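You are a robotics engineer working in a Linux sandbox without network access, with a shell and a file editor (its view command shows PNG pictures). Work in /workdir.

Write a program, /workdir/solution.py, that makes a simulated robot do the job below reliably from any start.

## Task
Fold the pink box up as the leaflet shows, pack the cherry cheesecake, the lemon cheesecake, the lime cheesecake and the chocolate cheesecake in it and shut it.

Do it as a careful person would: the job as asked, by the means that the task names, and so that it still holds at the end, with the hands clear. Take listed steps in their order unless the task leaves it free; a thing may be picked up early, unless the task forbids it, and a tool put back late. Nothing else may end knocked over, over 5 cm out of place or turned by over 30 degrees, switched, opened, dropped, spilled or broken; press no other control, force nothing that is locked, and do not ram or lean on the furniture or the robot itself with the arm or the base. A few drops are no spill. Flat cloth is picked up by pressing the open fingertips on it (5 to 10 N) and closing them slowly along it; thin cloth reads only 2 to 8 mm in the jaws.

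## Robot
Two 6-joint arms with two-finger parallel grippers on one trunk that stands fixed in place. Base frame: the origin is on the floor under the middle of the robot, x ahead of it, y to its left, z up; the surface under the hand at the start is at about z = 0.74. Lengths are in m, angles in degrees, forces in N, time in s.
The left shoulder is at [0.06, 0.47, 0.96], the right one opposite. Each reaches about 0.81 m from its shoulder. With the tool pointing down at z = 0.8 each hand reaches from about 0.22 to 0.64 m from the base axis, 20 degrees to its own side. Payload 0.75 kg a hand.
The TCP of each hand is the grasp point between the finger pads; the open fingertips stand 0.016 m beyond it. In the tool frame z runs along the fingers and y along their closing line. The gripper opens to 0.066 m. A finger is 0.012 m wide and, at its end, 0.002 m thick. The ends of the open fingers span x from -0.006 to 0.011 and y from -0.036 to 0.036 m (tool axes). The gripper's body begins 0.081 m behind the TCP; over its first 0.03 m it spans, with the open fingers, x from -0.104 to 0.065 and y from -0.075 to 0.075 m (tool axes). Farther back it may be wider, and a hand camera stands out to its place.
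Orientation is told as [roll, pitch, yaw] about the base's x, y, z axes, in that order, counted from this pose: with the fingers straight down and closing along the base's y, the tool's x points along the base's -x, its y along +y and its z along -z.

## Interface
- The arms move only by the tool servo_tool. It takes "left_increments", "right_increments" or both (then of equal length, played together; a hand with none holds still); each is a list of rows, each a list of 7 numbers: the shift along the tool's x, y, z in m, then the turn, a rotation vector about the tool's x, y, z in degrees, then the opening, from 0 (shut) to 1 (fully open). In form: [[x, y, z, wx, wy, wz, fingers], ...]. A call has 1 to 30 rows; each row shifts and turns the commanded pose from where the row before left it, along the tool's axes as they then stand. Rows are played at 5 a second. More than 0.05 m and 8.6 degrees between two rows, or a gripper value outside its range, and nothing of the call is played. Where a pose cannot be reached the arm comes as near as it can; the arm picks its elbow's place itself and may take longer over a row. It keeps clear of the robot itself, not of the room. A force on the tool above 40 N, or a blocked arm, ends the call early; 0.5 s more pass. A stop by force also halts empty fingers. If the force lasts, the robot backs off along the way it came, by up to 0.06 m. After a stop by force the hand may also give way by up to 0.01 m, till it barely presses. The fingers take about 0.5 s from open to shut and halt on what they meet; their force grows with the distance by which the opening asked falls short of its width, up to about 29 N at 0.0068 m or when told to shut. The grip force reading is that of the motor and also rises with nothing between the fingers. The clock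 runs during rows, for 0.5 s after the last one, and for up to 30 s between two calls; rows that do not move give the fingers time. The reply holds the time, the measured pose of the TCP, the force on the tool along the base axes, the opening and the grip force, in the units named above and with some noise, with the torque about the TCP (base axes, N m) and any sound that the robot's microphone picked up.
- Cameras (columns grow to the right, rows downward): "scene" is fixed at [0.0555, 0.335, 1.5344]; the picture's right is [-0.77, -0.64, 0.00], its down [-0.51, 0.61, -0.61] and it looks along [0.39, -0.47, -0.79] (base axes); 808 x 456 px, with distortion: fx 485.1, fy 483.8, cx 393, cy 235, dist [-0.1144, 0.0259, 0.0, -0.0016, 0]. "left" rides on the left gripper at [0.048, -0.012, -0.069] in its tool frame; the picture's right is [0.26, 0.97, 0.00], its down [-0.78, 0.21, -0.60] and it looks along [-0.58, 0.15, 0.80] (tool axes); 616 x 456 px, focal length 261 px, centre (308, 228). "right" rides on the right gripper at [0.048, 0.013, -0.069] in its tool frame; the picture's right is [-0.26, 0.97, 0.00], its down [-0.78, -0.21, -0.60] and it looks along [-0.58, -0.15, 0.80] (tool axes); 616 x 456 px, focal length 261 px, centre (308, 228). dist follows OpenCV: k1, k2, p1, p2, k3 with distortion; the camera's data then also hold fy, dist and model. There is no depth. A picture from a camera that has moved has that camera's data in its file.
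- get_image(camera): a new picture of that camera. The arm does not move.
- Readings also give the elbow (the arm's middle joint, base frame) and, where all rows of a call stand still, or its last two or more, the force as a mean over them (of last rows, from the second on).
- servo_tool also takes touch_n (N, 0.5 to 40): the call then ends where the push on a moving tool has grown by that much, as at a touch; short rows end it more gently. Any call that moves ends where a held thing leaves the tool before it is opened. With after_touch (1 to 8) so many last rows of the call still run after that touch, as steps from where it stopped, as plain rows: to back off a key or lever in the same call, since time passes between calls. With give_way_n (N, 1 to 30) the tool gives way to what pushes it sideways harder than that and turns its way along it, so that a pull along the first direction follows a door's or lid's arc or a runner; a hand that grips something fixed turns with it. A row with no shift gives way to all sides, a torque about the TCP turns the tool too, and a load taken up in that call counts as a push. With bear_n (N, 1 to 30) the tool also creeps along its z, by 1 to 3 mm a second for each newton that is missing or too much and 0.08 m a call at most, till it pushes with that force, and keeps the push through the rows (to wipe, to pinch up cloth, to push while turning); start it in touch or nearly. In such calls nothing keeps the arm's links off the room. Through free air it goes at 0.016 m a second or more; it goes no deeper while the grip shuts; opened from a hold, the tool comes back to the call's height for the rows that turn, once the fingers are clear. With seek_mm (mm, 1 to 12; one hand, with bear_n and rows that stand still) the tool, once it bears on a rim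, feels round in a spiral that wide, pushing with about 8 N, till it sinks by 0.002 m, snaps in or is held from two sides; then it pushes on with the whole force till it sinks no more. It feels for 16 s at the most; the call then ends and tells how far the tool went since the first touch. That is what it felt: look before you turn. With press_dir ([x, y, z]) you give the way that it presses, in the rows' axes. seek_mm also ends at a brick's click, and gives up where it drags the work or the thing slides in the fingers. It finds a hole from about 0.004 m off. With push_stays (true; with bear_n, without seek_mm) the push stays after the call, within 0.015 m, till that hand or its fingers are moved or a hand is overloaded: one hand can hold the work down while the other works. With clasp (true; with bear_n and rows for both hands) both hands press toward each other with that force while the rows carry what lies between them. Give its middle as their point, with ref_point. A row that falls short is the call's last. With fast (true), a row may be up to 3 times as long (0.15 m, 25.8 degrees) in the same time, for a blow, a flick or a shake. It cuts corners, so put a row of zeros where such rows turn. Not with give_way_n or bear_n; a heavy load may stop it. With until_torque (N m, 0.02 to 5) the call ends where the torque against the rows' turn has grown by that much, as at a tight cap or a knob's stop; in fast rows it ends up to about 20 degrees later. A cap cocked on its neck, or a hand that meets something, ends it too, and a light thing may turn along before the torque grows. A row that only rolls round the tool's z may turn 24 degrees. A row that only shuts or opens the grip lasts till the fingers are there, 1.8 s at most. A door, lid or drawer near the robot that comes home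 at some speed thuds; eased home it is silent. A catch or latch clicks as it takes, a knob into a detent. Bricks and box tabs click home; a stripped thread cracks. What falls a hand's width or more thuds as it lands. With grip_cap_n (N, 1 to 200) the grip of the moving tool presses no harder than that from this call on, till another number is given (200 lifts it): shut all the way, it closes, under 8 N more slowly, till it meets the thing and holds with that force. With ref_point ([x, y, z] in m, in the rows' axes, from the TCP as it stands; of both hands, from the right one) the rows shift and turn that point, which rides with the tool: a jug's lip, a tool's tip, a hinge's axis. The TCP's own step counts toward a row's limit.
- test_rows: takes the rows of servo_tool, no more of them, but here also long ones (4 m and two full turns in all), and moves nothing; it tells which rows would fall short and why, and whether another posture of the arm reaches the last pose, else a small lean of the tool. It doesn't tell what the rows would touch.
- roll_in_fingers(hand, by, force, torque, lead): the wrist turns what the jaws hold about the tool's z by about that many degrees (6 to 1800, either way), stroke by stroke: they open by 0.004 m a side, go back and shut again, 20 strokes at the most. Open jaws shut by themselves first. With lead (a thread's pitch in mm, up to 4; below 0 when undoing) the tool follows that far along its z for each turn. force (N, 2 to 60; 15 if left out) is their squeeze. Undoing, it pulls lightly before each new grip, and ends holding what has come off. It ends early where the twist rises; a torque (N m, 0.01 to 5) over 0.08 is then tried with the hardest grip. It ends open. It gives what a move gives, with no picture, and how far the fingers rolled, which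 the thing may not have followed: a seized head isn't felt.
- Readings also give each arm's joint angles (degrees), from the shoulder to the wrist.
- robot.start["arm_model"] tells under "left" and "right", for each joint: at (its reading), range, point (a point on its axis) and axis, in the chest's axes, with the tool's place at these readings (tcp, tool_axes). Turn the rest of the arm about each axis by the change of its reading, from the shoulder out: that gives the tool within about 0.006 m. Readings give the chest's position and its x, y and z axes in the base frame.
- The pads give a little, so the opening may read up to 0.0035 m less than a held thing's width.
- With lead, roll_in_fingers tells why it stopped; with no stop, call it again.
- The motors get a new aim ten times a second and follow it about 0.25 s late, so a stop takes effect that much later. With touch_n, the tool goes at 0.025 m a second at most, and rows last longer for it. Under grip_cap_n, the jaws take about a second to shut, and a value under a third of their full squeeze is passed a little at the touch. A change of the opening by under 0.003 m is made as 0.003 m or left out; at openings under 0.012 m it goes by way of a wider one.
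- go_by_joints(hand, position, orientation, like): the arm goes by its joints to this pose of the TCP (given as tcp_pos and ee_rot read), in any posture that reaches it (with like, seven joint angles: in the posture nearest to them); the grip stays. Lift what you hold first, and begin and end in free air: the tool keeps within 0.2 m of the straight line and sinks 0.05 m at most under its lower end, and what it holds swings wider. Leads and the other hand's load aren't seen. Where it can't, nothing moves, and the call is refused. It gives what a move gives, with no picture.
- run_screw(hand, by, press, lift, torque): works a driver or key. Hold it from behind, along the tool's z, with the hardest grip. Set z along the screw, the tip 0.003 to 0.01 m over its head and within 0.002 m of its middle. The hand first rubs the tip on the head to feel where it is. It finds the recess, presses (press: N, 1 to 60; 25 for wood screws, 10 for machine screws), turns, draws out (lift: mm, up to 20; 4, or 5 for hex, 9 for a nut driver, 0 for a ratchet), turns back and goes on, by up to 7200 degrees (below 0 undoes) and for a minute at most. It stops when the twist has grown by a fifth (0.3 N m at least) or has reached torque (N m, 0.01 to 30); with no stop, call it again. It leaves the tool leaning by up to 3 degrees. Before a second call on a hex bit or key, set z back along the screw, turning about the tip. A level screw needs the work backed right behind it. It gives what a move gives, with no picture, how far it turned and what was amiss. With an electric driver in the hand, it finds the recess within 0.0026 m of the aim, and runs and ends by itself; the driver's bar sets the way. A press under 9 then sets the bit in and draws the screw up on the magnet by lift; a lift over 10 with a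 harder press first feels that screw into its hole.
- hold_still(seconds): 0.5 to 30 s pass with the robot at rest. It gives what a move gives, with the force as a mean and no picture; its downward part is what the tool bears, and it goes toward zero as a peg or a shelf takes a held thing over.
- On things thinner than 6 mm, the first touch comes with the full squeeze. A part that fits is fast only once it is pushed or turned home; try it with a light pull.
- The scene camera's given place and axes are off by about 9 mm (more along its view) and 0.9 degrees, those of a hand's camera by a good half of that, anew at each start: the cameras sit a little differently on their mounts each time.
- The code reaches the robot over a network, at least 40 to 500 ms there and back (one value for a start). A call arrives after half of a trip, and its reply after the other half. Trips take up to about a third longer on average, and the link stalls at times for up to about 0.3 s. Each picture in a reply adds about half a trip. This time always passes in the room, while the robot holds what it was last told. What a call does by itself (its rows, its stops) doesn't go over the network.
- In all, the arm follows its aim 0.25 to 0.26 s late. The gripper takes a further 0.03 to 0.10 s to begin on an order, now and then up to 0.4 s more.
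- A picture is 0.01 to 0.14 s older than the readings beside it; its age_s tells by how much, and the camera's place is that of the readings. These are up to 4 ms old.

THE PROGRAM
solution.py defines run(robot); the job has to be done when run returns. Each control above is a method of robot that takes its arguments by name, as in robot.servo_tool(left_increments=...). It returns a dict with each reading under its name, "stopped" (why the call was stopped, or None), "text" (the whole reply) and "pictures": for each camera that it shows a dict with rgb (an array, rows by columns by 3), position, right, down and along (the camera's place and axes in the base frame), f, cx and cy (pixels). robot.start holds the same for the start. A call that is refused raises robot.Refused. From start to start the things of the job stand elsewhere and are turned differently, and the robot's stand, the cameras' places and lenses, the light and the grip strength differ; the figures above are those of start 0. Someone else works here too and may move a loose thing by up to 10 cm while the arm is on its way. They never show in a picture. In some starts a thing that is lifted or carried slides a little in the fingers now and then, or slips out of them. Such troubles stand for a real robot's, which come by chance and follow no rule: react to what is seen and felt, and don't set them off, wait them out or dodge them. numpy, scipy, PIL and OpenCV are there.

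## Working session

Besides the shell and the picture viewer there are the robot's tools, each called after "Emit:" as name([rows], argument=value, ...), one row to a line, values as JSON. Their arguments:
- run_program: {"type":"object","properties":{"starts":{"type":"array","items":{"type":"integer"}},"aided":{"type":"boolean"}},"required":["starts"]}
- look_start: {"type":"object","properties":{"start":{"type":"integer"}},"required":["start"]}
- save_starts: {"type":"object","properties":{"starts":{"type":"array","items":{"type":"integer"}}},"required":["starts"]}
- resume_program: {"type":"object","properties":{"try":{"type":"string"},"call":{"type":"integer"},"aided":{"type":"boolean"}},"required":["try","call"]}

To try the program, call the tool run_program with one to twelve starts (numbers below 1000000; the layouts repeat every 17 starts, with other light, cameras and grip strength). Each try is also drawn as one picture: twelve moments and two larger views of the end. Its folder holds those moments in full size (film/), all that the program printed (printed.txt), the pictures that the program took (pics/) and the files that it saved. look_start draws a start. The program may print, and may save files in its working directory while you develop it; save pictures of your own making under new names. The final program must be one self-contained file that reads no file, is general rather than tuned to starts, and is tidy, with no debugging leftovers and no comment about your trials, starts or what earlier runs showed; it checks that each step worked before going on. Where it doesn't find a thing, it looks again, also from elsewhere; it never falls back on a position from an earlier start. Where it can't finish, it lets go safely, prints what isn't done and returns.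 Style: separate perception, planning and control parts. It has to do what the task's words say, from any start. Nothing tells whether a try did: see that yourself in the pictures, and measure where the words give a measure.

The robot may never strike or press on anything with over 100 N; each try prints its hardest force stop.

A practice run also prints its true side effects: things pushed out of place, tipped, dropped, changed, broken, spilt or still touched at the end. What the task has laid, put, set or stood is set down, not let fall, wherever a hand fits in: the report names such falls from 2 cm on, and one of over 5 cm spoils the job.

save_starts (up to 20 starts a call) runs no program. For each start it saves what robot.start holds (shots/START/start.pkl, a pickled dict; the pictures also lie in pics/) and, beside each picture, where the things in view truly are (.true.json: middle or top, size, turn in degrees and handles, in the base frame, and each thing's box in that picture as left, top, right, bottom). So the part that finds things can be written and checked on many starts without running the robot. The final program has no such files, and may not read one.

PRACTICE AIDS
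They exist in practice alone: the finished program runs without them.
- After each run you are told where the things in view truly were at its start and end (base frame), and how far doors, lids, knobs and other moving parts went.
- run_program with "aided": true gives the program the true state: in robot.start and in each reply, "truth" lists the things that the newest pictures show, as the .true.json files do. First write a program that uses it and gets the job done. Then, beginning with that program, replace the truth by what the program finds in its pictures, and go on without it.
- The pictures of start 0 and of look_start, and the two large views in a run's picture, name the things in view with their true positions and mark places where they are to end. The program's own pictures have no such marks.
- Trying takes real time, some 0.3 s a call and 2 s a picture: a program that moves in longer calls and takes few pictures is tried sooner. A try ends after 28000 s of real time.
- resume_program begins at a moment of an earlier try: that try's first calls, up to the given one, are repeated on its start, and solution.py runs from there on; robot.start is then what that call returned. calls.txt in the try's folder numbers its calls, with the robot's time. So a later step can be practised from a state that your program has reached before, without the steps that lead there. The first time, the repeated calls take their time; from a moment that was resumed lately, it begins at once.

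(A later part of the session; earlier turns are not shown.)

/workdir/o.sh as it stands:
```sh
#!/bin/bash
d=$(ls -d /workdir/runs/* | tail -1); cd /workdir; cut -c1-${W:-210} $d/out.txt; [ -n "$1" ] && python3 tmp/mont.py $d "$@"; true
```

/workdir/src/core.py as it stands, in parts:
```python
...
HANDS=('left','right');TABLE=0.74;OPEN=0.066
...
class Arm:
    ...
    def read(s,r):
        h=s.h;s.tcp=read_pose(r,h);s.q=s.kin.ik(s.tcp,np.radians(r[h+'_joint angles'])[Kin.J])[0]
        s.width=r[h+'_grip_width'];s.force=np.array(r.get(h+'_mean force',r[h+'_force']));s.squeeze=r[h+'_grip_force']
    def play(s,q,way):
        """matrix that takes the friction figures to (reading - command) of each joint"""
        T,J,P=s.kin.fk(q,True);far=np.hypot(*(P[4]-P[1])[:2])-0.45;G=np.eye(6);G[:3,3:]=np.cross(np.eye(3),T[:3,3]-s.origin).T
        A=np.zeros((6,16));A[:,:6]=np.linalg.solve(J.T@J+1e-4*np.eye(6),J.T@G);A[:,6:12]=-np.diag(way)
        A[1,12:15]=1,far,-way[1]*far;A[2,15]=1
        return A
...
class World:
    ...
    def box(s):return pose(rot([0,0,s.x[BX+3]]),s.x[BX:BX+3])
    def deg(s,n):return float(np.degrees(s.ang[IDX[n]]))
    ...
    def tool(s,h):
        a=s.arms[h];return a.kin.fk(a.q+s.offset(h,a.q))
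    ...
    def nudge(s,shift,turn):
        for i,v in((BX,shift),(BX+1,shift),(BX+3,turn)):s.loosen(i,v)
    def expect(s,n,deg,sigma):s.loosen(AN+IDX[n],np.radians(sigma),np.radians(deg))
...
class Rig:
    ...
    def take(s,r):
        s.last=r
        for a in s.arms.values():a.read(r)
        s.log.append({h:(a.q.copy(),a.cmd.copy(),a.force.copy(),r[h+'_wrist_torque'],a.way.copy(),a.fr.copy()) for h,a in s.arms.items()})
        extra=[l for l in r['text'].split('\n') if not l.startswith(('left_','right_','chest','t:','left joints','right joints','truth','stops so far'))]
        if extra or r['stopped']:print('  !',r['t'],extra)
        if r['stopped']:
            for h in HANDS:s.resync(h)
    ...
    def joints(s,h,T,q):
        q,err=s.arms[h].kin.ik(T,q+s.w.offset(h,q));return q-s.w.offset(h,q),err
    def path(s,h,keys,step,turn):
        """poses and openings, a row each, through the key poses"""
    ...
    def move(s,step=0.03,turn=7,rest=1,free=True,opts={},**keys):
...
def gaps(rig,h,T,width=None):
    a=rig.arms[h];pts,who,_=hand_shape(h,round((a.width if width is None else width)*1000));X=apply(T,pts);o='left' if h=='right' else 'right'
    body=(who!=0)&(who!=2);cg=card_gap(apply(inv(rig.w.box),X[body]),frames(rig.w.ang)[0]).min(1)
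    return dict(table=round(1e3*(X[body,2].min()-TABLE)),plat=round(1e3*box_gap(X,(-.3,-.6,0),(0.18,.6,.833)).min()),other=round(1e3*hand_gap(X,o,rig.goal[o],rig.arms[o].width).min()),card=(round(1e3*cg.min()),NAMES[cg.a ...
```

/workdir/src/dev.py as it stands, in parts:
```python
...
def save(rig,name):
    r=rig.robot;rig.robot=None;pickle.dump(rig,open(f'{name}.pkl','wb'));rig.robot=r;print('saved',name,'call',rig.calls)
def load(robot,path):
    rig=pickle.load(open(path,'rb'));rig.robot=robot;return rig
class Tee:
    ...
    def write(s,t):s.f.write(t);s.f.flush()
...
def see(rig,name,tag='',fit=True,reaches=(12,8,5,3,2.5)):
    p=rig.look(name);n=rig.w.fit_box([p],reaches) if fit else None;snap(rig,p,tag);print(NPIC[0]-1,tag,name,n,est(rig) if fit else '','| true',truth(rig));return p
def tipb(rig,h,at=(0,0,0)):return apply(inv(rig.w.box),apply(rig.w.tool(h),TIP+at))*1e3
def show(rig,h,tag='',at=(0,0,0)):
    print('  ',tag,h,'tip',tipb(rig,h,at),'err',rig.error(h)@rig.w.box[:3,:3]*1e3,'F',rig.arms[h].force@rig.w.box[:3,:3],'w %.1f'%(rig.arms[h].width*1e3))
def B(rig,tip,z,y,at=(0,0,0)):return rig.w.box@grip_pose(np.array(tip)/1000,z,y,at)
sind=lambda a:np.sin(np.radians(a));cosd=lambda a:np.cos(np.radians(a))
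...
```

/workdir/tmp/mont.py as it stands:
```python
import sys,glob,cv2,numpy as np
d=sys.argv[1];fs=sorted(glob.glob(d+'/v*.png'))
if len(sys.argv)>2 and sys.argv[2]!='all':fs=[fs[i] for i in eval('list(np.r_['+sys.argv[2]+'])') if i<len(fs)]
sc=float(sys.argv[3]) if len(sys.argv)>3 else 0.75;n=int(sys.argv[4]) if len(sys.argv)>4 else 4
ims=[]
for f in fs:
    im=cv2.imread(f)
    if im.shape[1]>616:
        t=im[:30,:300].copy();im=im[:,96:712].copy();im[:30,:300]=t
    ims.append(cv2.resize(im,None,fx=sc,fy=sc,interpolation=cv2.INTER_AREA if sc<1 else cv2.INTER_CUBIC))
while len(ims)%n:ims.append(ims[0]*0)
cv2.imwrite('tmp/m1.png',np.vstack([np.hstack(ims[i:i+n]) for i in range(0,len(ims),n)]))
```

View /workdir/tmp/m1.png

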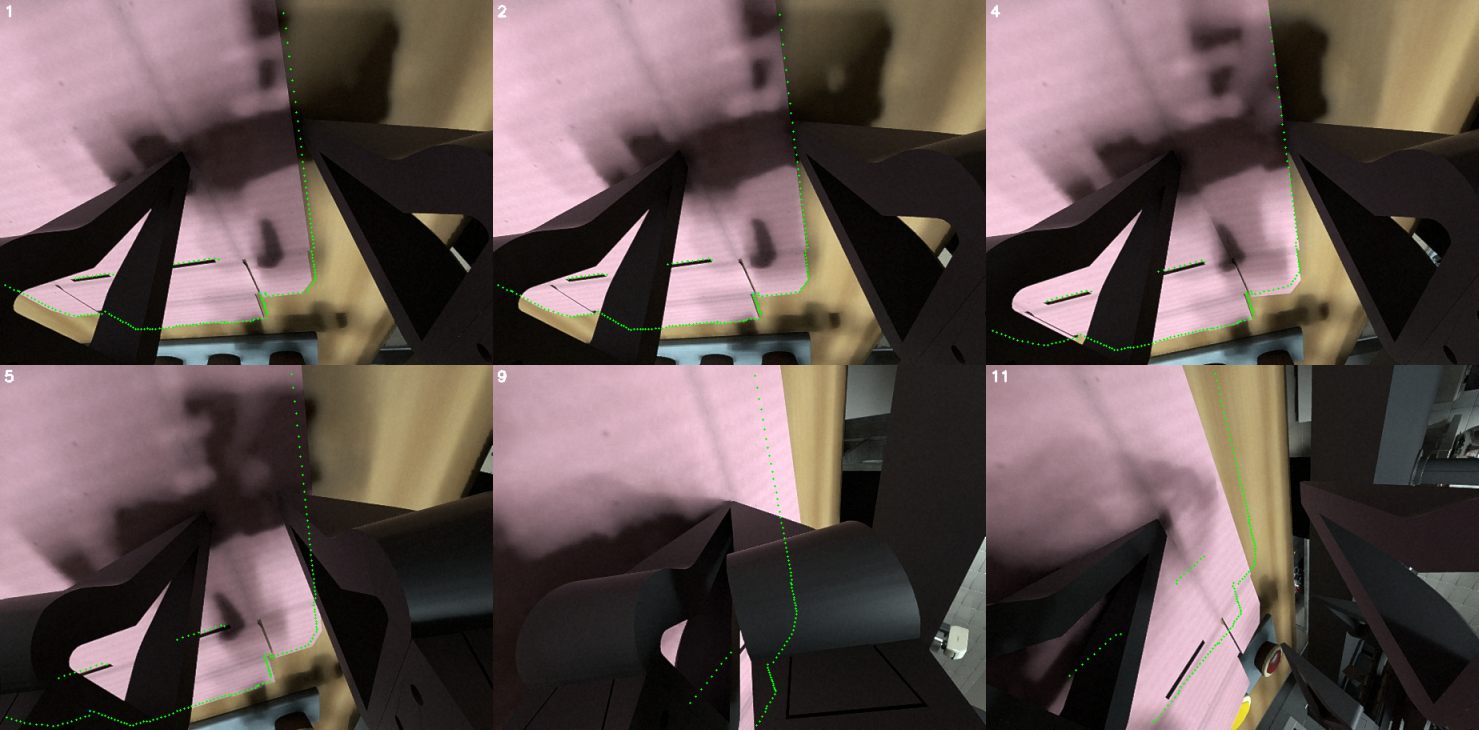

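```bash
cd /workdir; cat > solution.py <<'E'
import sys;sys.path.insert(0,'/workdir/src')
from dev import *
def run(robot):
    rig=load(robot,'/workdir/runs/007_start16/a.pkl');w=rig.w
    zl=(0,sind(45),-cosd(45));yl=(-1,0,0);atl=(0.005,0,0)
    rig.move(left=[B(rig,(0,-55,30),zl,yl,atl),B(rig,(100,-170,60),(0,sind(30),-cosd(30)),yl,atl)])
    Y=15
    def P(a,z,wd=0.056,x=78):return B(rig,(x,Y,z),(sind(a),0,-cosd(a)),(cosd(a),0,sind(a)),(0,-wd/2,0))
    at=(0,-0.028,0);g=0.060/OPEN
    rig.move(right=(P(-1,15,x=79),g));see(rig,'right');show(rig,'right','',at)
    for z in(8,5):
        rig.move(right=P(-1,z,x=79),step=0.003,rest=2,free=z>4)
    def raw(rows,tag,**o):
        rig.take(robot.servo_tool(right_increments=rows,**o));show(rig,'right',tag,at);T=inv(w.box)@w.tool('right')
        print('     sq',rig.arms['right'].squeeze,rig.last['right_wrist_torque'],'tilt %.1f'%np.degrees(np.arctan2(T[0,2],-T[2,2])),'B',tipb(rig,'right',(0,0.028,0)))
    raw([[0]*6+[g]]*6,'bear',bear_n=22,push_stays=True)
    raw([[0]*6+[0]]*8,'shut',bear_n=22,grip_cap_n=16,push_stays=True)
    see(rig,'right',fit=False)
    for n in(2,2,2,2,3,5,5):
        T=w.tool('right');ax=T[:3,:3].T@w.box[:3,:3]@[0,-1,0];dn=T[:3,:3].T@[0,0,-1]
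        raw([[0,0,0,*(2*ax),0]]*n,'turn',bear_n=22,ref_point=[0.0025,-0.028,0.016],press_dir=list(dn),push_stays=True)
        see(rig,'right',fit=False)
        if rig.arms['right'].width<0.045:break
    up=w.tool('right')[:3,:3].T@[0,0,1]
    raw([[*(up*0.005),0,0,0,1]]*4,'open');see(rig,'right',fit=False)
    raw([[*(up*0.02),0,0,0,1]]*2,'up');see(rig,'right',fit=False)
    robot.hold_still(seconds=10);see(rig,'right',fit=False)
E
```

```text
(no output)
```

Emit:
resume_program(try="007_start16", call=17, aided=true)

```text
start 16: the program ran to its end; ended at 68 s after 28 calls; force stops 1, the hardest at 46 N; side effects: none; picture: runs/013_start16/film.png
truly, at the start (base frame, m): pink box middle [0.397, -0.145, 0.741], turned -174.0 degrees; cherry cheesecake middle [0.29, 0.126, 0.762], turned -87.0 degrees; pink box inside top [0.397, -0.146, 0.743], turned -174.0 degrees; lemon cheesecake middle [0.37, 0.13, 0.762], turned -37.0 degrees; lime cheesecake middle [0.45, 0.133, 0.762], turned 13.0 degrees; chocolate cheesecake middle [0.529, 0.137, 0.762], turned 63.0 degrees; cake board middle [0.41, 0.132, 0.745], turned -87.0 degrees; pink box right front ear middle [0.281, -0.051, 0.741], turned to -0.0 degrees (shut 90.0, open 0.0); pink box inner wall middle [0.38, 0.014, 0.741], turned to 0.0 degrees (shut 90.0, open 0.0); pink box right side middle [0.292, -0.156, 0.741], turned to -0.0 degrees (shut 90.0, open 0.0); pink box front wall middle [0.386, -0.041, 0.741], turned to -0.0 degrees (shut 90.0, open 0.0); pink box wall top middle [0.383, -0.014, 0.741], turned to -0.0 degrees (shut 90.0, open 0.0); pink box left front ear middle [0.491, -0.029, 0.741], turned to -0.0 degrees (shut 90.0, open 0.0); cheesecloth middle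 [0.697, 0.195, 0.761], its own corners [[0.671, 0.182, 0.742], [0.653, 0.29, 0.765], [0.717, 0.218, 0.806], [0.768, 0.074, 0.741]], 23% lying open; pink box right back ear middle [0.303, -0.258, 0.741], turned to 0.0 degrees (shut 90.0, open 0.0); pink box back wall middle [0.408, -0.248, 0.741], turned to -0.0 degrees (shut 90.0, open 0.0)
truly, at the end (base frame, m): pink box middle [0.402, -0.143, 0.741], turned -175.0 degrees; cherry cheesecake middle [0.29, 0.126, 0.762], turned -87.0 degrees; pink box inside top [0.402, -0.145, 0.743], turned -175.0 degrees; lemon cheesecake middle [0.37, 0.13, 0.762], turned -37.0 degrees; lime cheesecake middle [0.45, 0.133, 0.762], turned 13.0 degrees; chocolate cheesecake middle [0.529, 0.137, 0.762], turned 63.0 degrees; pink box right side middle [0.297, -0.153, 0.748], turned to 16.3 degrees (shut 90.0, open 0.0); pink box right front ear middle [0.288, -0.048, 0.748], turned to 0.0 degrees (shut 90.0, open 0.0); pink box right back ear middle [0.307, -0.255, 0.748], turned to 0.1 degrees (shut 90.0, open 0.0); pink box inner wall middle [0.388, 0.016, 0.742], turned to -0.0 degrees (shut 90.0, open 0.0); pink box wall top middle [0.39, -0.012, 0.742], turned to -0.0 degrees (shut 90.0, open 0.0); pink box front wall middle [0.393, -0.04, 0.742], turned to 0.1 degrees (shut 90.0, open 0.0); pink box back wall middle [0.412, -0.246, 0.742], turned to 0.0 degrees (shut 90.0, open 0.0); cake board middle [0.41, 0.132, 0.745], turned -87.0 degrees; pink box right lid wing middle [0.325, -0.356, 0.742], turned to 0.0 degrees (shut 90.0, open 0.0); pink box left side middle [0.508, -0.133, 0.742], turned to 0.0 degrees (shut 90.0, open 0.0)
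truly, parts that move: pink box right front ear turns from 90 (shut) to 0 (open) degrees: -0 at the start, -0 to -0 on the way, 0 at the end; pink box inner wall turns from 90 (shut) to 0 (open) degrees: 0 at the start, 0 to 0 on the way, -0 at the end; pink box right side turns from 90 (shut) to 0 (open) degrees: -0 at the start, -0 to 42.1 on the way, 16.3 at the end; pink box front wall turns from 90 (shut) to 0 (open) degrees: -0 at the start, -0 to 0.1 on the way, 0.1 at the end; pink box wall top turns from 90 (shut) to 0 (open) degrees: -0 at the start, -0 to -0 on the way, -0 at the end; pink box left front ear turns from 90 (shut) to 0 (open) degrees: -0 at the start, -0 to -0 on the way, 0 at the end; pink box right back ear turns from 90 (shut) to 0 (open) degrees: 0 at the start, 0 to 0.1 on the way, 0.1 at the end; pink box back wall turns from 90 (shut) to 0 (open) degrees: -0 at the start, -0 to 0.2 on the way, 0 at the end
```

```bash
cd /workdir; W=260 ./o.sh
```

```text
0  right (84, 106) est [0.4003, -0.1459] 185.5 {} | true box [0.398, -0.146, 0.741] -174.0 tilt 0 {}
    right tip [78.3 12.5 15.2] err [-0.8 -2.5  0.3] F [3.5 3.8 1.1] w 60.5
   bear right tip [73.6 10.9  3.5] err [-5.4 -4.4 -2. ] F [ 6.1  5.3 20.3] w 59.5
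     sq 0.1 [-0.3, -0.64, -0.28] tilt -1.9 B [129.6  10.2   1.6]
   shut right tip [72.2 10.3  3.7] err [-6.9 -4.9 -1.9] F [ 4.2  4.8 23.1] w 55.3
     sq 14.9 [-0.15, -0.25, -0.17] tilt -2.2 B [128.1   9.8   1.5]
1  right None  | true box [0.4, -0.144, 0.741] -174.0 tilt 0 {}
   turn right tip [72.1 10.2  3.7] err [-6.9 -5.  -0.1] F [ 4.2  6.5 18.9] w 55.3
     sq 14.6 [-0.04, -0.66, -0.14] tilt 1.4 B [128.1   9.7   5.1]
2  right None  | true box [0.4, -0.144, 0.741] -174.0 tilt 0 {'sideR': 4.5}
   turn right tip [71.8 10.   3.8] err [-7.3 -5.3  1.9] F [ 7.1  9.1 24.1] w 54.9
     sq 13.4 [-0.2, -0.84, -0.14] tilt 5.3 B [127.6   9.5   9. ]
3  right None  | true box [0.4, -0.144, 0.741] -174.0 tilt 0 {'sideR': 8.7}
   turn right tip [71.5  9.5  3.9] err [-7.9 -5.7  4. ] F [ 7.7  8.8 24.9] w 54.9
     sq 15.7 [-0.19, -0.75, -0.13] tilt 9.5 B [126.8   9.   13.1]
4  right None  | true box [0.4, -0.144, 0.741] -174.0 tilt 0 {'sideR': 13.5}
   turn right tip [71.2  9.2  4.1] err [-8.6 -6.   6. ] F [ 6.3 10.  24.8] w 54.6
     sq 15.2 [-0.17, -0.81, -0.11] tilt 13.2 B [125.7   8.8  16.9]
5  right None  | true box [0.4, -0.144, 0.741] -174.0 tilt 0 {'sideR': 17.9}
   turn right tip [73.1  7.9  3.7] err [-7.5 -7.   8.7] F [ 6.5  6.9 23.2] w 50.0
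     sq 12.5 [-0.08, -0.51, 0.04] tilt 19.8 B [125.8   8.1  22.7]
6  right None  | true box [0.401, -0.143, 0.741] -175.0 tilt 0 {'sideR': 23.2}
   turn right tip [74.4  6.6  2.8] err [-8.2 -8.2 12.1] F [ 8.1  9.  24.6] w 46.5
     sq 14.6 [-0.07, -0.53, 0.15] tilt 29.8 B [123.1   7.   30.5]
7  right None  | true box [0.401, -0.143, 0.741] -175.0 tilt 0 {'sideR': 31.9}
   turn right tip [74.2  6.   2.8] err [-11.3  -8.8  16.2] F [ 6.9  8.7 23.7] w 46.2
     sq 13.7 [-0.04, -0.48, 0.12] tilt 39.9 B [117.2   6.4  38.7]
8  right None  | true box [0.401, -0.143, 0.741] -175.0 tilt 0 {'sideR': 42.1}
  ! 54.9 ['stopped in row 2 (right hand): the force on the tool passed its limit at 46 N (the readings are from after the stop); the commanded pose is now the measured one']
   open right tip [79.9  5.3  7.8] err [0. 0. 0.] F [1.5 2.4 0.2] w 58.1
     sq 0.1 [-0.03, 0.08, 0.01] tilt 41.6 B [121.7   5.1  45. ]
9  right None  | true box [0.402, -0.142, 0.741] -175.0 tilt 0 {'sideR': 16.3}
   up right tip [82.   7.  34.2] err [ 1.9  1.7 26.7] F [ 0.4  0.5 -1.9] w 66.1
     sq 0.0 [0.06, -0.11, -0.05] tilt 42.5 B [123.3   6.7  72. ]
10  right None  | true box [0.402, -0.143, 0.741] -175.0 tilt 0 {'sideR': 16.3}
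11  right None  | true box [0.402, -0.143, 0.741] -175.0 tilt 0 {'sideR': 16.3}
```

```bash
cd /workdir; tail -8 runs/013_start16/calls.txt; cat >> src/dev.py <<'E'
def resume(robot,path):
    rig=load(robot,path)
    for a in rig.arms.values():a.read(robot.start)
    return rig
def jump(rig,h,T):
    """absolute move by joints; fixes the commanded pose"""
    a=rig.arms[h];q,err=rig.joints(h,T,a.q);C=a.kin.fk(q);q0=a.q.copy()
    r=rig.robot.go_by_joints(hand=h,position=C[:3,3].tolist(),orientation=Rot.from_matrix(C[:3,:3]@DOWN).as_euler('xyz',degrees=True).tolist(),like=np.degrees(np.insert(q,2,0)).tolist())
    rig.take(r);a.cmd=C;a.aim=q;a.way=np.sign(q-q0);a.fr[:6]=0;a.frP[:6]=0;a.frP[:,:6]=0;rig.goal[h]=T
E
cat > solution.py <<'E'
import sys;sys.path.insert(0,'/workdir/src')
from dev import *
def run(robot):
    rig=resume(robot,'/workdir/runs/007_start16/a.pkl');w=rig.w
    zl=(0,sind(45),-cosd(45));yl=(-1,0,0);atl=(0.005,0,0);Y=25;at=(0,0.033,0)
    def P(al,x,z):return B(rig,(x,Y,z),(-sind(al),0,-cosd(al)),(1,0,0),at)
    def A(al,a,r=38,off=3):return P(al,81.5+r*cosd(a)+off*sind(a),1.5+r*sind(a)-off*cosd(a))
    jump(rig,'right',P(10,120,110));show(rig,'right','',at);jump(rig,'left',B(rig,(0,-90,70),(0,sind(35),-cosd(35)),yl,atl));show(rig,'left','',atl)
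    w.nudge(0.01,0.03);w.expect('sideR',16,5);see(rig,'right',reaches=(30,20,12,8,5,3));see(rig,'left')
    rig.move(left=B(rig,(-5,-55,20),zl,yl,atl),right=P(25,140,20));see(rig,'right')
    rig.move(left=B(rig,(-5,-60,-25),zl,yl,atl),right=P(25,140,6),step=0.005,free=False);print(gaps(rig,'right',rig.goal['right']))
    rig.move(right=P(25,123,6),step=0.005,free=False);show(rig,'right','in',at)
    for a in(25,35,45,55,65,75,90):
        rig.move(right=A(25,a,r=42),step=0.003,free=False);show(rig,'right',a,at);see(rig,'right',str(a),fit=False)
    rig.move(right=A(25,50,r=42),step=0.005,free=False);show(rig,'right','back',at);see(rig,'right',fit=False)
    for top in(105,120,140):
        rig.move(right=[A(25,a,r=42) for a in range(60,top+1,5)],step=0.005,free=False);show(rig,'right',top,at);see(rig,'right',str(top),fit=False)
        rig.move(right=[A(25,a,r=42) for a in range(top,top-46,-5)],step=0.005,free=False);show(rig,'right','back',at);see(rig,'right',fit=False)
    save(rig,'b')
E
```

```text
38 53.7 s servo_tool
39 53.9 s get_image
40 54.9 s servo_tool
41 55.1 s get_image
42 56.4 s servo_tool
43 56.5 s get_image
44 67.4 s hold_still
45 67.5 s get_image
```

Emit:
resume_program(try="013_start16", call=45, aided=true)

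```text
start 16: the program ran to its end; ended at 115 s after 36 calls; force stops 1, the hardest at 46 N; side effects: cake box is still touched; picture: runs/014_start16/film.png
truly, at the start (base frame, m): pink box middle [0.397, -0.145, 0.741], turned -174.0 degrees; cherry cheesecake middle [0.29, 0.126, 0.762], turned -87.0 degrees; pink box inside top [0.397, -0.146, 0.743], turned -174.0 degrees; lemon cheesecake middle [0.37, 0.13, 0.762], turned -37.0 degrees; lime cheesecake middle [0.45, 0.133, 0.762], turned 13.0 degrees; chocolate cheesecake middle [0.529, 0.137, 0.762], turned 63.0 degrees; cake board middle [0.41, 0.132, 0.745], turned -87.0 degrees; pink box right front ear middle [0.281, -0.051, 0.741], turned to -0.0 degrees (shut 90.0, open 0.0); pink box inner wall middle [0.38, 0.014, 0.741], turned to 0.0 degrees (shut 90.0, open 0.0); pink box right side middle [0.292, -0.156, 0.741], turned to -0.0 degrees (shut 90.0, open 0.0); pink box front wall middle [0.386, -0.041, 0.741], turned to -0.0 degrees (shut 90.0, open 0.0); pink box wall top middle [0.383, -0.014, 0.741], turned to -0.0 degrees (shut 90.0, open 0.0); pink box left front ear middle [0.491, -0.029, 0.741], turned to -0.0 degrees (shut 90.0, open 0.0); cheesecloth middle [0.697, 0.195, 0.761], its own corners [[0.671, 0.182, 0.742], [0.653, 0.29, 0.765], [0.717, 0.218, 0.806], [0.768, 0.074, 0.741]], 23% lying open; pink box right back ear middle [0.303, -0.258, 0.741], turned to 0.0 degrees (shut 90.0, open 0.0); pink box back wall middle [0.408, -0.248, 0.741], turned to -0.0 degrees (shut 90.0, open 0.0)
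truly, at the end (base frame, m): pink box middle [0.42, -0.143, 0.741], turned -174.0 degrees; cherry cheesecake middle [0.29, 0.126, 0.762], turned -87.0 degrees; pink box inside top [0.42, -0.145, 0.743], turned -174.0 degrees; lemon cheesecake middle [0.37, 0.13, 0.762], turned -37.0 degrees; lime cheesecake middle [0.45, 0.133, 0.762], turned 13.0 degrees; chocolate cheesecake middle [0.529, 0.137, 0.762], turned 63.0 degrees; pink box front wall middle [0.409, -0.04, 0.742], turned to 0.9 degrees (shut 90.0, open 0.0); pink box wall top middle [0.406, -0.012, 0.742], turned to -0.0 degrees (shut 90.0, open 0.0); pink box right side middle [0.317, -0.154, 0.753], turned to 27.3 degrees (shut 90.0, open 0.0); pink box inner wall middle [0.403, 0.015, 0.743], turned to -0.0 degrees (shut 90.0, open 0.0); pink box right front ear middle [0.306, -0.049, 0.753], turned to 0.0 degrees (shut 90.0, open 0.0); pink box left front ear middle [0.514, -0.028, 0.742], turned to 1.3 degrees (shut 90.0, open 0.0); pink box back wall middle [0.431, -0.246, 0.742], turned to 0.0 degrees (shut 90.0, open 0.0); pink box left side middle [0.525, -0.132, 0.742], turned to 0.7 degrees (shut 90.0, open 0.0); pink box right lid wing middle [0.346, -0.357, 0.742], turned to 0.0 degrees (shut 90.0, open 0.0); pink box left back ear middle [0.536, -0.235, 0.742], turned to 0.2 degrees (shut 90.0, open 0.0)
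truly, parts that move: pink box right front ear turns from 90 (shut) to 0 (open) degrees: -0 at the start, -0 to -0 on the way, 0 at the end; pink box inner wall turns from 90 (shut) to 0 (open) degrees: 0 at the start, 0 to 0 on the way, -0 at the end; pink box right side turns from 90 (shut) to 0 (open) degrees: -0 at the start, -0 to 57.1 on the way, 27.3 at the end; pink box front wall turns from 90 (shut) to 0 (open) degrees: -0 at the start, -0 to 1.6 on the way, 0.9 at the end; pink box wall top turns from 90 (shut) to 0 (open) degrees: -0 at the start, -0 to -0 on the way, -0 at the end; pink box left front ear turns from 90 (shut) to 0 (open) degrees: -0 at the start, -0 to 1.5 on the way, 1.3 at the end; pink box right back ear turns from 90 (shut) to 0 (open) degrees: 0 at the start, 0 to 0.1 on the way, 0.1 at the end; pink box back wall turns from 90 (shut) to 0 (open) degrees: -0 at the start, -2 to 0.2 on the way, 0 at the end
```

```bash
cd /workdir; W=150 ./o.sh 0,2,6,9,13,15 0.6 3; tail -3 runs/014*/printed.txt
```

```text
    right tip [121.9  28.1  98.6] err [  1.7   3.1 -12.4] F [-3.3 -3.5 -0.7] w 66.1
    left tip [  3.8 -93.5  62.1] err [ 3.8 -3.4 -8. ] F [ 2.9 -5.3  1. ] w 66.1
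0  right (162, 180) est [0.4047, -0.1434] 184.9 {'sideR': 16.4} | true box [0.402, -0.143, 0.741] -175.0 tilt 0 {'sideR': 16.3}
1  left (179, 192) est [0.405, -0.1448] 184.8 {'sideR': 16.4} | true box [0.402, -0.143, 0.741] -175.0 tilt 0 {'sideR': 16.3}
2  right (90, 107) est [0.4057, -0.1445] 184.8 {'sideR': 16.8} | true box [0.402, -0.143, 0.741] -175.0 tilt 0 {'sideR': 16.3}
  ! 75.1 ["right hand out of reach, approached as far as the arm can: row 2 (row 2: the arm would meet the robot's body; short by 0.005 m and 0.0 degr
{'table': 50, 'plat': 2, 'other': 58, 'card': (52, 'sideR')}
   in right tip [128.9  31.   12.3] err [5.6 5.7 5.6] F [3.6 3.4 1.9] w 66.1
   25 right tip [126.   32.3  19.9] err [4.9 6.9 2.7] F [ 1.3  1.8 -5.1] w 66.1
3 25 right None  | true box [0.404, -0.144, 0.742] -174.0 tilt 0 {'sideR': 22.7}
   35 right tip [123.1  32.7  25.3] err [5.1 7.3 1.4] F [ 2.5  1.  -4.8] w 66.1
4 35 right None  | true box [0.406, -0.144, 0.743] -174.0 tilt 1 {'sideR': 27.3, 'front': 0.7, 'fearL': 0.7, 'back': -1.1}
   45 right tip [120.4  32.1  30.5] err [6.6 6.6 0.5] F [ 3.3  1.7 -5.1] w 66.1
5 45 right None  | true box [0.406, -0.144, 0.744] -174.0 tilt 1 {'front': 1.1, 'sideR': 33.3, 'fearL': 1.0, 'back': -1.5}
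   55 right tip [116.6  31.1  34.9] err [ 8.1  5.6 -0.3] F [ 4.4  2.6 -5.1] w 66.1
6 55 right None  | true box [0.407, -0.144, 0.744] -174.0 tilt 1 {'front': 1.2, 'sideR': 38.7, 'fearL': 1.2, 'back': -1.7}
   65 right tip [111.  31.  39.] err [ 8.6  5.5 -0.4] F [ 4.   0.6 -4.2] w 66.1
7 65 right None  | true box [0.41, -0.143, 0.744] -174.0 tilt 2 {'front': 1.4, 'sideR': 44.3, 'fearL': 1.4, 'back': -1.8}
   75 right tip [104.3  30.3  43.3] err [8.6 4.9 0.9] F [ 5.2  1.6 -4.7] w 66.1
8 75 right None  | true box [0.412, -0.143, 0.744] -174.0 tilt 2 {'front': 1.6, 'sideR': 51.1, 'fearL': 1.5, 'back': -2.0}
   90 right tip [92.7 31.2 45.9] err [7.7 5.8 1.5] F [7.1 4.1 0.1] w 66.1
9 90 right None  | true box [0.42, -0.143, 0.744] -174.0 tilt 2 {'front': 1.6, 'sideR': 57.1, 'fearL': 1.5, 'sideL': 0.7, 'back': -2.0}
   back right tip [116.4  31.3  34.3] err [5.2 5.8 1.7] F [-2.2 -3.2 -2.6] w 66.1
10  right None  | true box [0.42, -0.143, 0.742] -174.0 tilt 0 {'front': 0.9, 'sideR': 27.4, 'fearL': 1.3, 'sideL': 0.7}
   105 right tip [78.2 28.8 47.7] err [4.4 3.5 4.2] F [3.4 4.5 1. ] w 66.1
11 105 right None  | true box [0.42, -0.143, 0.742] -174.0 tilt 0 {'front': 0.9, 'sideR': 27.4, 'fearL': 1.3, 'sideL': 0.7}
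   back right tip [109.6  30.3  40.6] err [4.2 5.  3.4] F [-2.2 -2.5 -0.8] w 66.1
12  right None  | true box [0.42, -0.143, 0.741] -174.0 tilt 0 {'front': 0.9, 'sideR': 27.4, 'fearL': 1.3, 'sideL': 0.7}
   120 right tip [67.2 27.6 44.8] err [3.7 2.4 4.7] F [3.9 3.7 1.5] w 66.1
13 120 right None  | true box [0.42, -0.143, 0.741] -174.0 tilt 0 {'front': 0.9, 'sideR': 27.4, 'fearL': 1.3, 'sideL': 0.7}
   back right tip [99.5 30.2 45.3] err [3.8 4.8 3.1] F [-2.6 -4.1 -2.3] w 66.1
14  right None  | true box [0.42, -0.143, 0.741] -174.0 tilt 0 {'front': 0.9, 'sideR': 27.4, 'fearL': 1.3, 'sideL': 0.7}
   140 right tip [55.6 29.  35.1] err [4.  3.9 3.6] F [3.5 2.8 1.3] w 66.1
15 140 right None  | true box [0.42, -0.143, 0.741] -174.0 tilt 0 {'front': 0.9, 'sideR': 27.4, 'fearL': 1.3, 'sideL': 0.7}
   back right tip [85.1 31.3 48.2] err [3.9 6.1 3.7] F [-3.9 -2.9 -2.4] w 66.1
16  right None  | true box [0.42, -0.143, 0.741] -174.0 tilt 0 {'front': 0.9, 'sideR': 27.3, 'fearL': 1.3, 'sideL': 0.7}
saved b call 51
```

```bash
cd /workdir; cat > tmp/an10.py <<'E'
import sys;sys.path.insert(0,'/workdir/src')
from dev import *
np.set_printoptions(precision=2,suppress=True,linewidth=200)
for h in HANDS:
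    D=[];Tq=[]
    for run in('007_start16','009_start16','010_start16'):
        rig=pickle.load(open(f'runs/{run}/b.pkl','rb'));k=rig.arms[h].kin
        for l in rig.log[:(21 if run[:3]=='007' else 99)]:
            q,cmd,F,M,way,fr=l[h];qc,e=k.ik(cmd,q);T,J,P=k.fk(q,True)
            D.append(np.degrees(qc-q));Tq.append(J.T@np.r_[F,M])
    D=np.array(D);Tq=np.array(Tq)
    for j in range(6):
        A=np.c_[np.radians(D[:,j]),np.ones(len(D))];c,*_=np.linalg.lstsq(A,Tq[:,j],rcond=None);print(h,j,'kp,b',c,'rms',np.std(A@c-Tq[:,j]).round(3),'range',D[:,j].min().round(2),D[:,j].max().round(2),Tq[:,j].min().round(2),Tq[:,j].max().round(2))
    if h=='right':print(np.c_[D,Tq][14:22])
E
python3 tmp/an10.py
```

```text
left 0 kp,b [38.75  0.22] rms 0.231 range -0.34 0.09 -0.3 0.71
left 1 kp,b [-287.36    1.45] rms 0.697 range 0.16 2.65 -11.98 0.23
left 2 kp,b [-304.33    0.59] rms 0.903 range -0.29 1.41 -6.88 1.59
left 3 kp,b [-57.75   1.55] rms 0.226 range 0.17 1.8 -0.13 1.41
left 4 kp,b [-73.77   0.21] rms 0.307 range -0.39 0.18 -0.18 1.21
left 5 kp,b [-12.03  -0.19] rms 0.068 range -2.14 -0.55 -0.06 0.28
right 0 kp,b [-92.83   0.32] rms 0.436 range -1.9 0.41 -0.24 3.98
right 1 kp,b [-76.8    0.13] rms 0.941 range -1.73 1.88 -6.15 3.05
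right 2 kp,b [-212.07    0.45] rms 0.603 range -1.51 0.55 -1.82 6.9
right 3 kp,b [-46.99  -0.23] rms 0.253 range -1.04 -0.07 -0.12 1.54
right 4 kp,b [-112.34    0.52] rms 0.706 range -1.53 0.54 -0.95 4.4
right 5 kp,b [-10.29   0.06] rms 0.062 range -0.03 1.57 -0.4 0.07
[[-0.05  1.2   0.22 -0.77 -0.41  0.84  0.22 -2.56  0.6   0.16  1.06 -0.07]
 [-0.04  1.52  0.23 -0.97 -0.75  1.08  0.52 -4.63  1.29  0.36  1.93 -0.1 ]
 [-0.07  1.88  0.15 -0.96 -0.98  1.18  0.71 -6.15  0.37  0.38  1.93 -0.1 ]
 [-0.7   1.6  -1.   -0.93 -0.58  1.57  2.03 -3.43  5.01  0.76  3.37 -0.4 ]
 [-1.05  1.68 -1.21 -0.99 -0.76  1.4   2.54 -4.06  6.16  1.05  4.09 -0.39]
 [-1.38  1.78 -1.43 -1.04 -0.96  1.13  3.98 -4.36  6.9   1.54  4.4  -0.4 ]
 [-1.9   1.84 -1.51 -0.85 -1.53  0.65  3.55 -4.43  6.86  1.49  4.25 -0.08]
 [ 0.35 -0.89  0.49 -0.66 -0.16  0.32 -0.09 -0.34 -1.82 -0.08 -0.95  0.02]]
```

```bash
cd /workdir; python3 - <<'E'
s=open('src/dev.py').read()
s=s.replace("C=a.kin.fk(q);q0=a.q.copy()","q0=a.q.copy();a.fr[:6]=0;a.way=np.sign(q-q0);C=a.kin.fk(q-a.play(q,a.way)@a.fr)")
open('src/dev.py','w').write(s)
E
cat > solution.py <<'E'
import sys;sys.path.insert(0,'/workdir/src')
from dev import *
def run(robot):
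    rig=resume(robot,'/workdir/runs/014_start16/b.pkl');w=rig.w
    Y=0
    def P(a,x,z,at=0):return B(rig,(x,Y,z),(sind(a),0,-cosd(a)),(cosd(a),0,sind(a)),(0,at/1000,0))
    jump(rig,'right',P(0,100,110));show(rig,'right');jump(rig,'left',B(rig,(60,-190,120),(0,sind(30),-cosd(30)),(-1,0,0)));show(rig,'left')
    w.nudge(0.02,0.03);w.expect('sideR',27,5);see(rig,'right',reaches=(50,30,20,12,8,5,3));see(rig,'left')
    rig.move(right=P(0,71,35,-33));see(rig,'right');rig.move(right=P(0,71,6,-33),step=0.006);show(rig,'right')
    at=(0,-0.028,0)
    def raw(rows,tag,**o):
        rig.take(robot.servo_tool(right_increments=rows,**o));show(rig,'right',tag,(0,-rig.arms['right'].width/2,0));T=inv(w.box)@w.tool('right')
        print('     sq',rig.arms['right'].squeeze,rig.last['right_wrist_torque'],'tilt %.1f'%np.degrees(np.arctan2(T[0,2],-T[2,2])))
    raw([[0]*6+[1]]*4,'bear',bear_n=22,push_stays=True)
    raw([[0]*6+[0]]*8,'shut',bear_n=22,grip_cap_n=12,push_stays=True)
    for n in(8,7,7):
        T=w.tool('right');ax=T[:3,:3].T@w.box[:3,:3]@[0,-1,0];dn=T[:3,:3].T@[0,0,-1]
        raw([[0,0,0,*(2*ax),0]]*n,'turn',bear_n=22,ref_point=[0.0025,-rig.arms['right'].width/2,0.016],press_dir=list(dn),push_stays=True)
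        see(rig,'right',fit=False)
    up=w.tool('right')[:3,:3].T@[0,0,1];g=rig.arms['right'].width/OPEN
    raw([[*(up*0.004),0,0,0,g]]*2+[[0]*6+[1]]+[[*(up*0.02),0,0,0,1]]*2,'open');see(rig,'right',fit=False);rig.arms['right'].grip=1
    jump(rig,'right',P(0,95,90));w.nudge(0.005,0.03);w.expect('sideR',50,15);see(rig,'right',reaches=(50,30,20,12,8,5,3));see(rig,'left');save(rig,'a')
    rig.move(right=P(0,92,24),step=0.008);see(rig,'right')
    rig.move(right=(P(0,83,24),0),step=0.002,free=False,opts=dict(grip_cap_n=200),rest=4);show(rig,'right');see(rig,'right',fit=False)
    def A(a):return P(a-90,81.5+24*cosd(a),1.5+24*sind(a))
    for a in(105,120,135,142):
        rig.move(right=A(a),turn=3,free=False);show(rig,'right',a);see(rig,'right',fit=False);print(rig.last['right_wrist_torque'],gaps(rig,'right',rig.goal['right']))
    rig.move(right=[A(a) for a in(130,115,100,88)],turn=3,free=False);see(rig,'right',fit=False)
    rig.move(right=(A(88),1),rest=3);see(rig,'right',fit=False);save(rig,'b')
E
```

```text
(no output)
```

Emit:
resume_program(try="014_start16", call=81, aided=true)

```text
start 16: the program crashed; ended at 158 s after 30 calls; force stops 1, the hardest at 40 N; side effects: cake box right side is still touched; picture: runs/015_start16/film.png
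truly, at the start (base frame, m): pink box middle [0.397, -0.145, 0.741], turned -174.0 degrees; cherry cheesecake middle [0.29, 0.126, 0.762], turned -87.0 degrees; pink box inside top [0.397, -0.146, 0.743], turned -174.0 degrees; lemon cheesecake middle [0.37, 0.13, 0.762], turned -37.0 degrees; lime cheesecake middle [0.45, 0.133, 0.762], turned 13.0 degrees; chocolate cheesecake middle [0.529, 0.137, 0.762], turned 63.0 degrees; cake board middle [0.41, 0.132, 0.745], turned -87.0 degrees; pink box right front ear middle [0.281, -0.051, 0.741], turned to -0.0 degrees (shut 90.0, open 0.0); pink box inner wall middle [0.38, 0.014, 0.741], turned to 0.0 degrees (shut 90.0, open 0.0); pink box right side middle [0.292, -0.156, 0.741], turned to -0.0 degrees (shut 90.0, open 0.0); pink box front wall middle [0.386, -0.041, 0.741], turned to -0.0 degrees (shut 90.0, open 0.0); pink box wall top middle [0.383, -0.014, 0.741], turned to -0.0 degrees (shut 90.0, open 0.0); pink box left front ear middle [0.491, -0.029, 0.741], turned to -0.0 degrees (shut 90.0, open 0.0); cheesecloth middle [0.697, 0.195, 0.761], its own corners [[0.671, 0.182, 0.742], [0.653, 0.29, 0.765], [0.717, 0.218, 0.806], [0.768, 0.074, 0.741]], 23% lying open; pink box right back ear middle [0.303, -0.258, 0.741], turned to 0.0 degrees (shut 90.0, open 0.0); pink box back wall middle [0.408, -0.248, 0.741], turned to -0.0 degrees (shut 90.0, open 0.0)
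truly, at the end (base frame, m): pink box middle [0.445, -0.136, 0.741], turned -180.0 degrees; cherry cheesecake middle [0.29, 0.126, 0.762], turned -87.0 degrees; pink box inside top [0.445, -0.138, 0.743], turned -180.0 degrees; lemon cheesecake middle [0.37, 0.13, 0.762], turned -37.0 degrees; lime cheesecake middle [0.45, 0.133, 0.762], turned 13.0 degrees; chocolate cheesecake middle [0.529, 0.137, 0.762], turned 63.0 degrees; pink box right side middle [0.369, -0.137, 0.766], turned to 102.6 degrees (shut 90.0, open 0.0); pink box right front ear middle [0.368, -0.032, 0.765], turned to -0.0 degrees (shut 90.0, open 0.0); pink box right back ear middle [0.37, -0.24, 0.765], turned to 0.1 degrees (shut 90.0, open 0.0); pink box front wall middle [0.444, -0.033, 0.742], turned to 0.4 degrees (shut 90.0, open 0.0); pink box back wall middle [0.446, -0.24, 0.741], turned to 0.1 degrees (shut 90.0, open 0.0); pink box wall top middle [0.444, -0.005, 0.742], turned to -0.1 degrees (shut 90.0, open 0.0); cake board middle [0.41, 0.132, 0.745], turned -87.0 degrees; pink box inner wall middle [0.444, 0.023, 0.742], turned to -0.0 degrees (shut 90.0, open 0.0); pink box left side middle [0.551, -0.136, 0.742], turned to 0.6 degrees (shut 90.0, open 0.0); pink box left front ear middle [0.55, -0.031, 0.742], turned to 0.7 degrees (shut 90.0, open 0.0)
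truly, parts that move: pink box right front ear turns from 90 (shut) to 0 (open) degrees: -0 at the start, -0 to -0 on the way, -0 at the end; pink box inner wall turns from 90 (shut) to 0 (open) degrees: 0 at the start, 0 to 0 on the way, -0 at the end; pink box right side turns from 90 (shut) to 0 (open) degrees: -0 at the start, -0 to 102.6 on the way, 102.6 at the end; pink box front wall turns from 90 (shut) to 0 (open) degrees: -0 at the start, -0 to 1.6 on the way, 0.4 at the end; pink box wall top turns from 90 (shut) to 0 (open) degrees: -0 at the start, -0.1 to -0 on the way, -0.1 at the end; pink box left front ear turns from 90 (shut) to 0 (open) degrees: -0 at the start, -0 to 1.5 on the way, 0.7 at the end; pink box right back ear turns from 90 (shut) to 0 (open) degrees: 0 at the start, 0 to 0.1 on the way, 0.1 at the end; pink box back wall turns from 90 (shut) to 0 (open) degrees: -0 at the start, -2 to 0.8 on the way, 0.1 at the end
Traceback (most recent call last):
  File "solution.py", line 27, in run
    rig.move(right=A(a),turn=3,free=False);show(rig,'right',a);see(rig,'right',fit=False);print(rig.last['right_wrist_torque'],gaps(rig,'right',rig.goal['right']))
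    ~~~~~~~~^^^^^^^^^^^^^^^^^^^^^^^^^^^^^^
  File "/workdir/src/core.py", line 190, in move
    q0={h:s.arms[h].q.copy() for h in keys};R={h:s.rows(h,s.path(h,k if isinstance(k,list) else [k],step,turn)) for h,k in keys.items()}
                                                 ~~~~~~^^^^^^^^^^^^^^^^^^^^^^^^^^^^^^^^^^^^^^^^^^^^^^^^^^^^^^^^
  File "/workdir/src/core.py", line 182, in rows
    if err>2e-3:raise RuntimeError(f'{h} cannot reach {T[:3,3].round(3)} {err:.3f}')
                ^^^^^^^^^^^^^^^^^^^^^^^^^^^^^^^^^^^^^^^^^^^^^^^^^^^^^^^^^^^^^^^^^^^^
RuntimeError: right cannot reach [ 0.4 -0.1  0.8] 0.026
```

```bash
cd /workdir; W=200 ./o.sh 2,5,7,9,14,16 0.6 3; tail -3 runs/015*/printed.txt
```

```text
    right tip [102.3   2.8 104.4] err [ 2.3  2.8 -5.6] F [ 1.2  0.8 -2.7] w 66.1
    left tip [  60.9 -191.5  109.7] err [  0.9  -1.5 -10.3] F [-3.1  3.8 -2.3] w 66.1
0  right (115, 127) est [0.4199, -0.1393] 186.1 {'sideR': 26.3} | true box [0.416, -0.137, 0.742] -173.0 tilt 0 {'sideR': 27.3, 'front': 0.6, 'fearL': 1.2}
1  left (278, 315) est [0.4197, -0.1403] 186.3 {'sideR': 26.6} | true box [0.416, -0.137, 0.742] -173.0 tilt 0 {'sideR': 27.3, 'front': 0.6, 'fearL': 1.2}
2  right (88, 99) est [0.4202, -0.1398] 186.4 {'sideR': 26.6} | true box [0.416, -0.137, 0.742] -173.0 tilt 0 {'sideR': 27.3, 'front': 0.6, 'sideL': 0.7}
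    right tip [107.5   3.5   3.9] err [ 3.5  3.5 -2.1] F [1.  1.6 8.5] w 65.8
   bear right tip [71.7  0.7  3.9] err [ 0.1  0.3 -2.4] F [ 6.3  5.2 20.5] w 64.8
     sq 0.1 [-0.33, -0.62, -0.27] tilt -0.4
   shut right tip [72.7  0.4  3.7] err [-6.8  0.3 -2.9] F [-0.4  3.4 20. ] w 49.0
     sq 10.0 [-0.01, -0.65, -0.03] tilt -1.3
   turn right tip [72.7 -0.7  4.4] err [-8.7 -0.8  4.1] F [ 4.6  9.4 25.8] w 46.5
     sq 9.7 [-0.09, -0.64, 0.04] tilt 14.2
3  right None  | true box [0.418, -0.134, 0.741] -174.0 tilt 0 {'sideR': 46.5, 'sideL': 0.6}
   turn right tip [76.2 -2.3  5.5] err [-9.6 -2.2  9.5] F [ 4.   9.  25.4] w 41.6
     sq 7.3 [0.05, -0.51, 0.11] tilt 28.6
4  right None  | true box [0.418, -0.133, 0.741] -174.0 tilt 0 {'sideR': 60.8, 'sideL': 0.6}
   turn right tip [79.  -3.5  6.3] err [-11.   -3.4  13.6] F [ 4.   8.5 23.8] w 38.5
     sq 9.4 [0.07, -0.38, 0.05] tilt 43.5
5  right None  | true box [0.418, -0.133, 0.741] -174.0 tilt 0 {'sideR': 74.3, 'sideL': 0.6}
  ! 141.4 ['stopped in row 3 (right hand): the force on the tool passed its limit at 40 N (the readings are from after the stop); the commanded pose is now the measured one']
   open right tip [75.  -6.9  6.2] err [0. 0. 0.] F [-1.1 -0.5  0.8] w 59.8
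     sq 0.0 [-0.17, 0.09, -0.08] tilt 44.4
6  right None  | true box [0.42, -0.132, 0.744] -175.0 tilt 1 {'sideR': 37.5, 'front': 0.6, 'back': 0.8, 'sideL': 0.6}
7  right (99, 117) est [0.4225, -0.1368] 185.1 {'sideR': 38.9} | true box [0.42, -0.134, 0.741] -174.0 tilt 0 {'sideR': 37.4, 'front': 0.6, 'sideL': 0.6}
8  left (269, 306) est [0.4238, -0.1366] 185.2 {'sideR': 38.3} | true box [0.42, -0.134, 0.741] -174.0 tilt 0 {'sideR': 37.4, 'front': 0.6, 'sideL': 0.6}
saved a call 62
9  right (83, 98) est [0.4239, -0.1366] 185.2 {'sideR': 38.1} | true box [0.42, -0.134, 0.741] -174.0 tilt 0 {'sideR': 37.4, 'front': 0.6, 'sideL': 0.6}
    right tip [87.   0.2 23. ] err [ 4.   0.2 -1. ] F [ 7.2  4.4 10.8] w 14.7
10  right None  | true box [0.445, -0.138, 0.741] -180.0 tilt 0 {'sideR': 42.4, 'sideL': 0.6}
   105 right tip [72.7 -0.2 35.4] err [-2.5 -0.2 10.7] F [ 8.1  8.  19. ] w 9.8
11  right None  | true box [0.445, -0.137, 0.741] -180.0 tilt 0 {'sideR': 69.6, 'sideL': 0.6}
[-0.08, -0.32, -0.31] {'table': 75, 'plat': 128, 'other': 60, 'card': (64, 'fearR')}
   120 right tip [62.4 -0.3 39. ] err [-7.1 -0.3 16.8] F [ 3.   6.9 21.2] w 9.5
12  right None  | true box [0.446, -0.137, 0.741] -180.0 tilt 0 {'sideR': 85.8, 'sideL': 0.6}
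[-0.03, -0.35, -0.3] {'table': 59, 'plat': 164, 'other': 58, 'card': (56, 'base')}
   135 right tip [51.2 -0.2 39.3] err [-13.3  -0.2  20.8] F [-1.8  6.7 22. ] w 8.8
13  right None  | true box [0.445, -0.136, 0.741] -180.0 tilt 0 {'sideR': 102.5, 'sideL': 0.6, 'fearL': 0.7}
[-0.02, -0.24, -0.23] {'table': 34, 'plat': 175, 'other': 70, 'card': (31, 'base')}
    if err>2e-3:raise RuntimeError(f'{h} cannot reach {T[:3,3].round(3)} {err:.3f}')
                ^^^^^^^^^^^^^^^^^^^^^^^^^^^^^^^^^^^^^^^^^^^^^^^^^^^^^^^^^^^^^^^^^^^^
RuntimeError: right cannot reach [ 0.4 -0.1  0.8] 0.026
```

```bash
cd /workdir; tail -2 runs/015_start16/calls.txt; cat > solution.py <<'E'
import sys;sys.path.insert(0,'/workdir/src')
from dev import *
def run(robot):
    rig=resume(robot,'/workdir/runs/015_start16/a.pkl');w=rig.w
    Y=0
    def P(a,x,z,at=0):return B(rig,(x,Y,z),(sind(a),0,-cosd(a)),(cosd(a),0,sind(a)),(0,at/1000,0))
    def A(a,r=20):return P(a-90,81.5+r*cosd(a),1.5+r*sind(a))
    rig.take(robot.servo_tool(right_increments=[[0,0,-0.003,0,0,0,g] for g in(.2,.3,.4,.5,.6,.7,.8,.9,1,1)]+[[0,0,-0.02,0,0,0,1]]*2));see(rig,'right',fit=False);rig.arms['right'].grip=1
    w.x[BX:BX+2]=0.449,-0.139;w.x[BX+3]=np.pi
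    jump(rig,'right',P(0,95,110));w.nudge(0.005,0.03);w.expect('sideR',55,15);see(rig,'right',reaches=(50,30,20,12,8,5,3));see(rig,'left');save(rig,'a')
    for top,wait in((110,0),(110,0),(110,30),(130,0),(130,30)):
        a0=w.deg('sideR');a1=max(a0,65)
        rig.move(right=(P(a1-90,81.5+20*cosd(a0)+50*cosd(a1),1.5+20*sind(a0)+50*sind(a1)),0.4));see(rig,'right')
        rig.move(right=P(a1-90,81.5+20*cosd(a0),1.5+20*sind(a0)),step=0.008)
        rig.move(right=(A(a1),0),step=0.002,free=False,rest=3)
        rig.move(right=[A(a) for a in np.linspace(a1,top,8)],turn=4,free=False);show(rig,'right',top);see(rig,'right',fit=False)
        if wait:robot.hold_still(seconds=wait);see(rig,'right',fit=False)
        rig.move(right=[A(a) for a in np.linspace(top,top-45,6)]+[(A(top-45),0.5)],turn=5,free=False);rig.move(right=A(top-45,80))
        w.nudge(0.003,0.03);w.expect('sideR',w.deg('sideR')+5,10);see(rig,'right',reaches=(30,20,12,8,5,3));see(rig,'left')
    save(rig,'b')
E
```

```text
110 157.6 s servo_tool
111 157.8 s get_image
```

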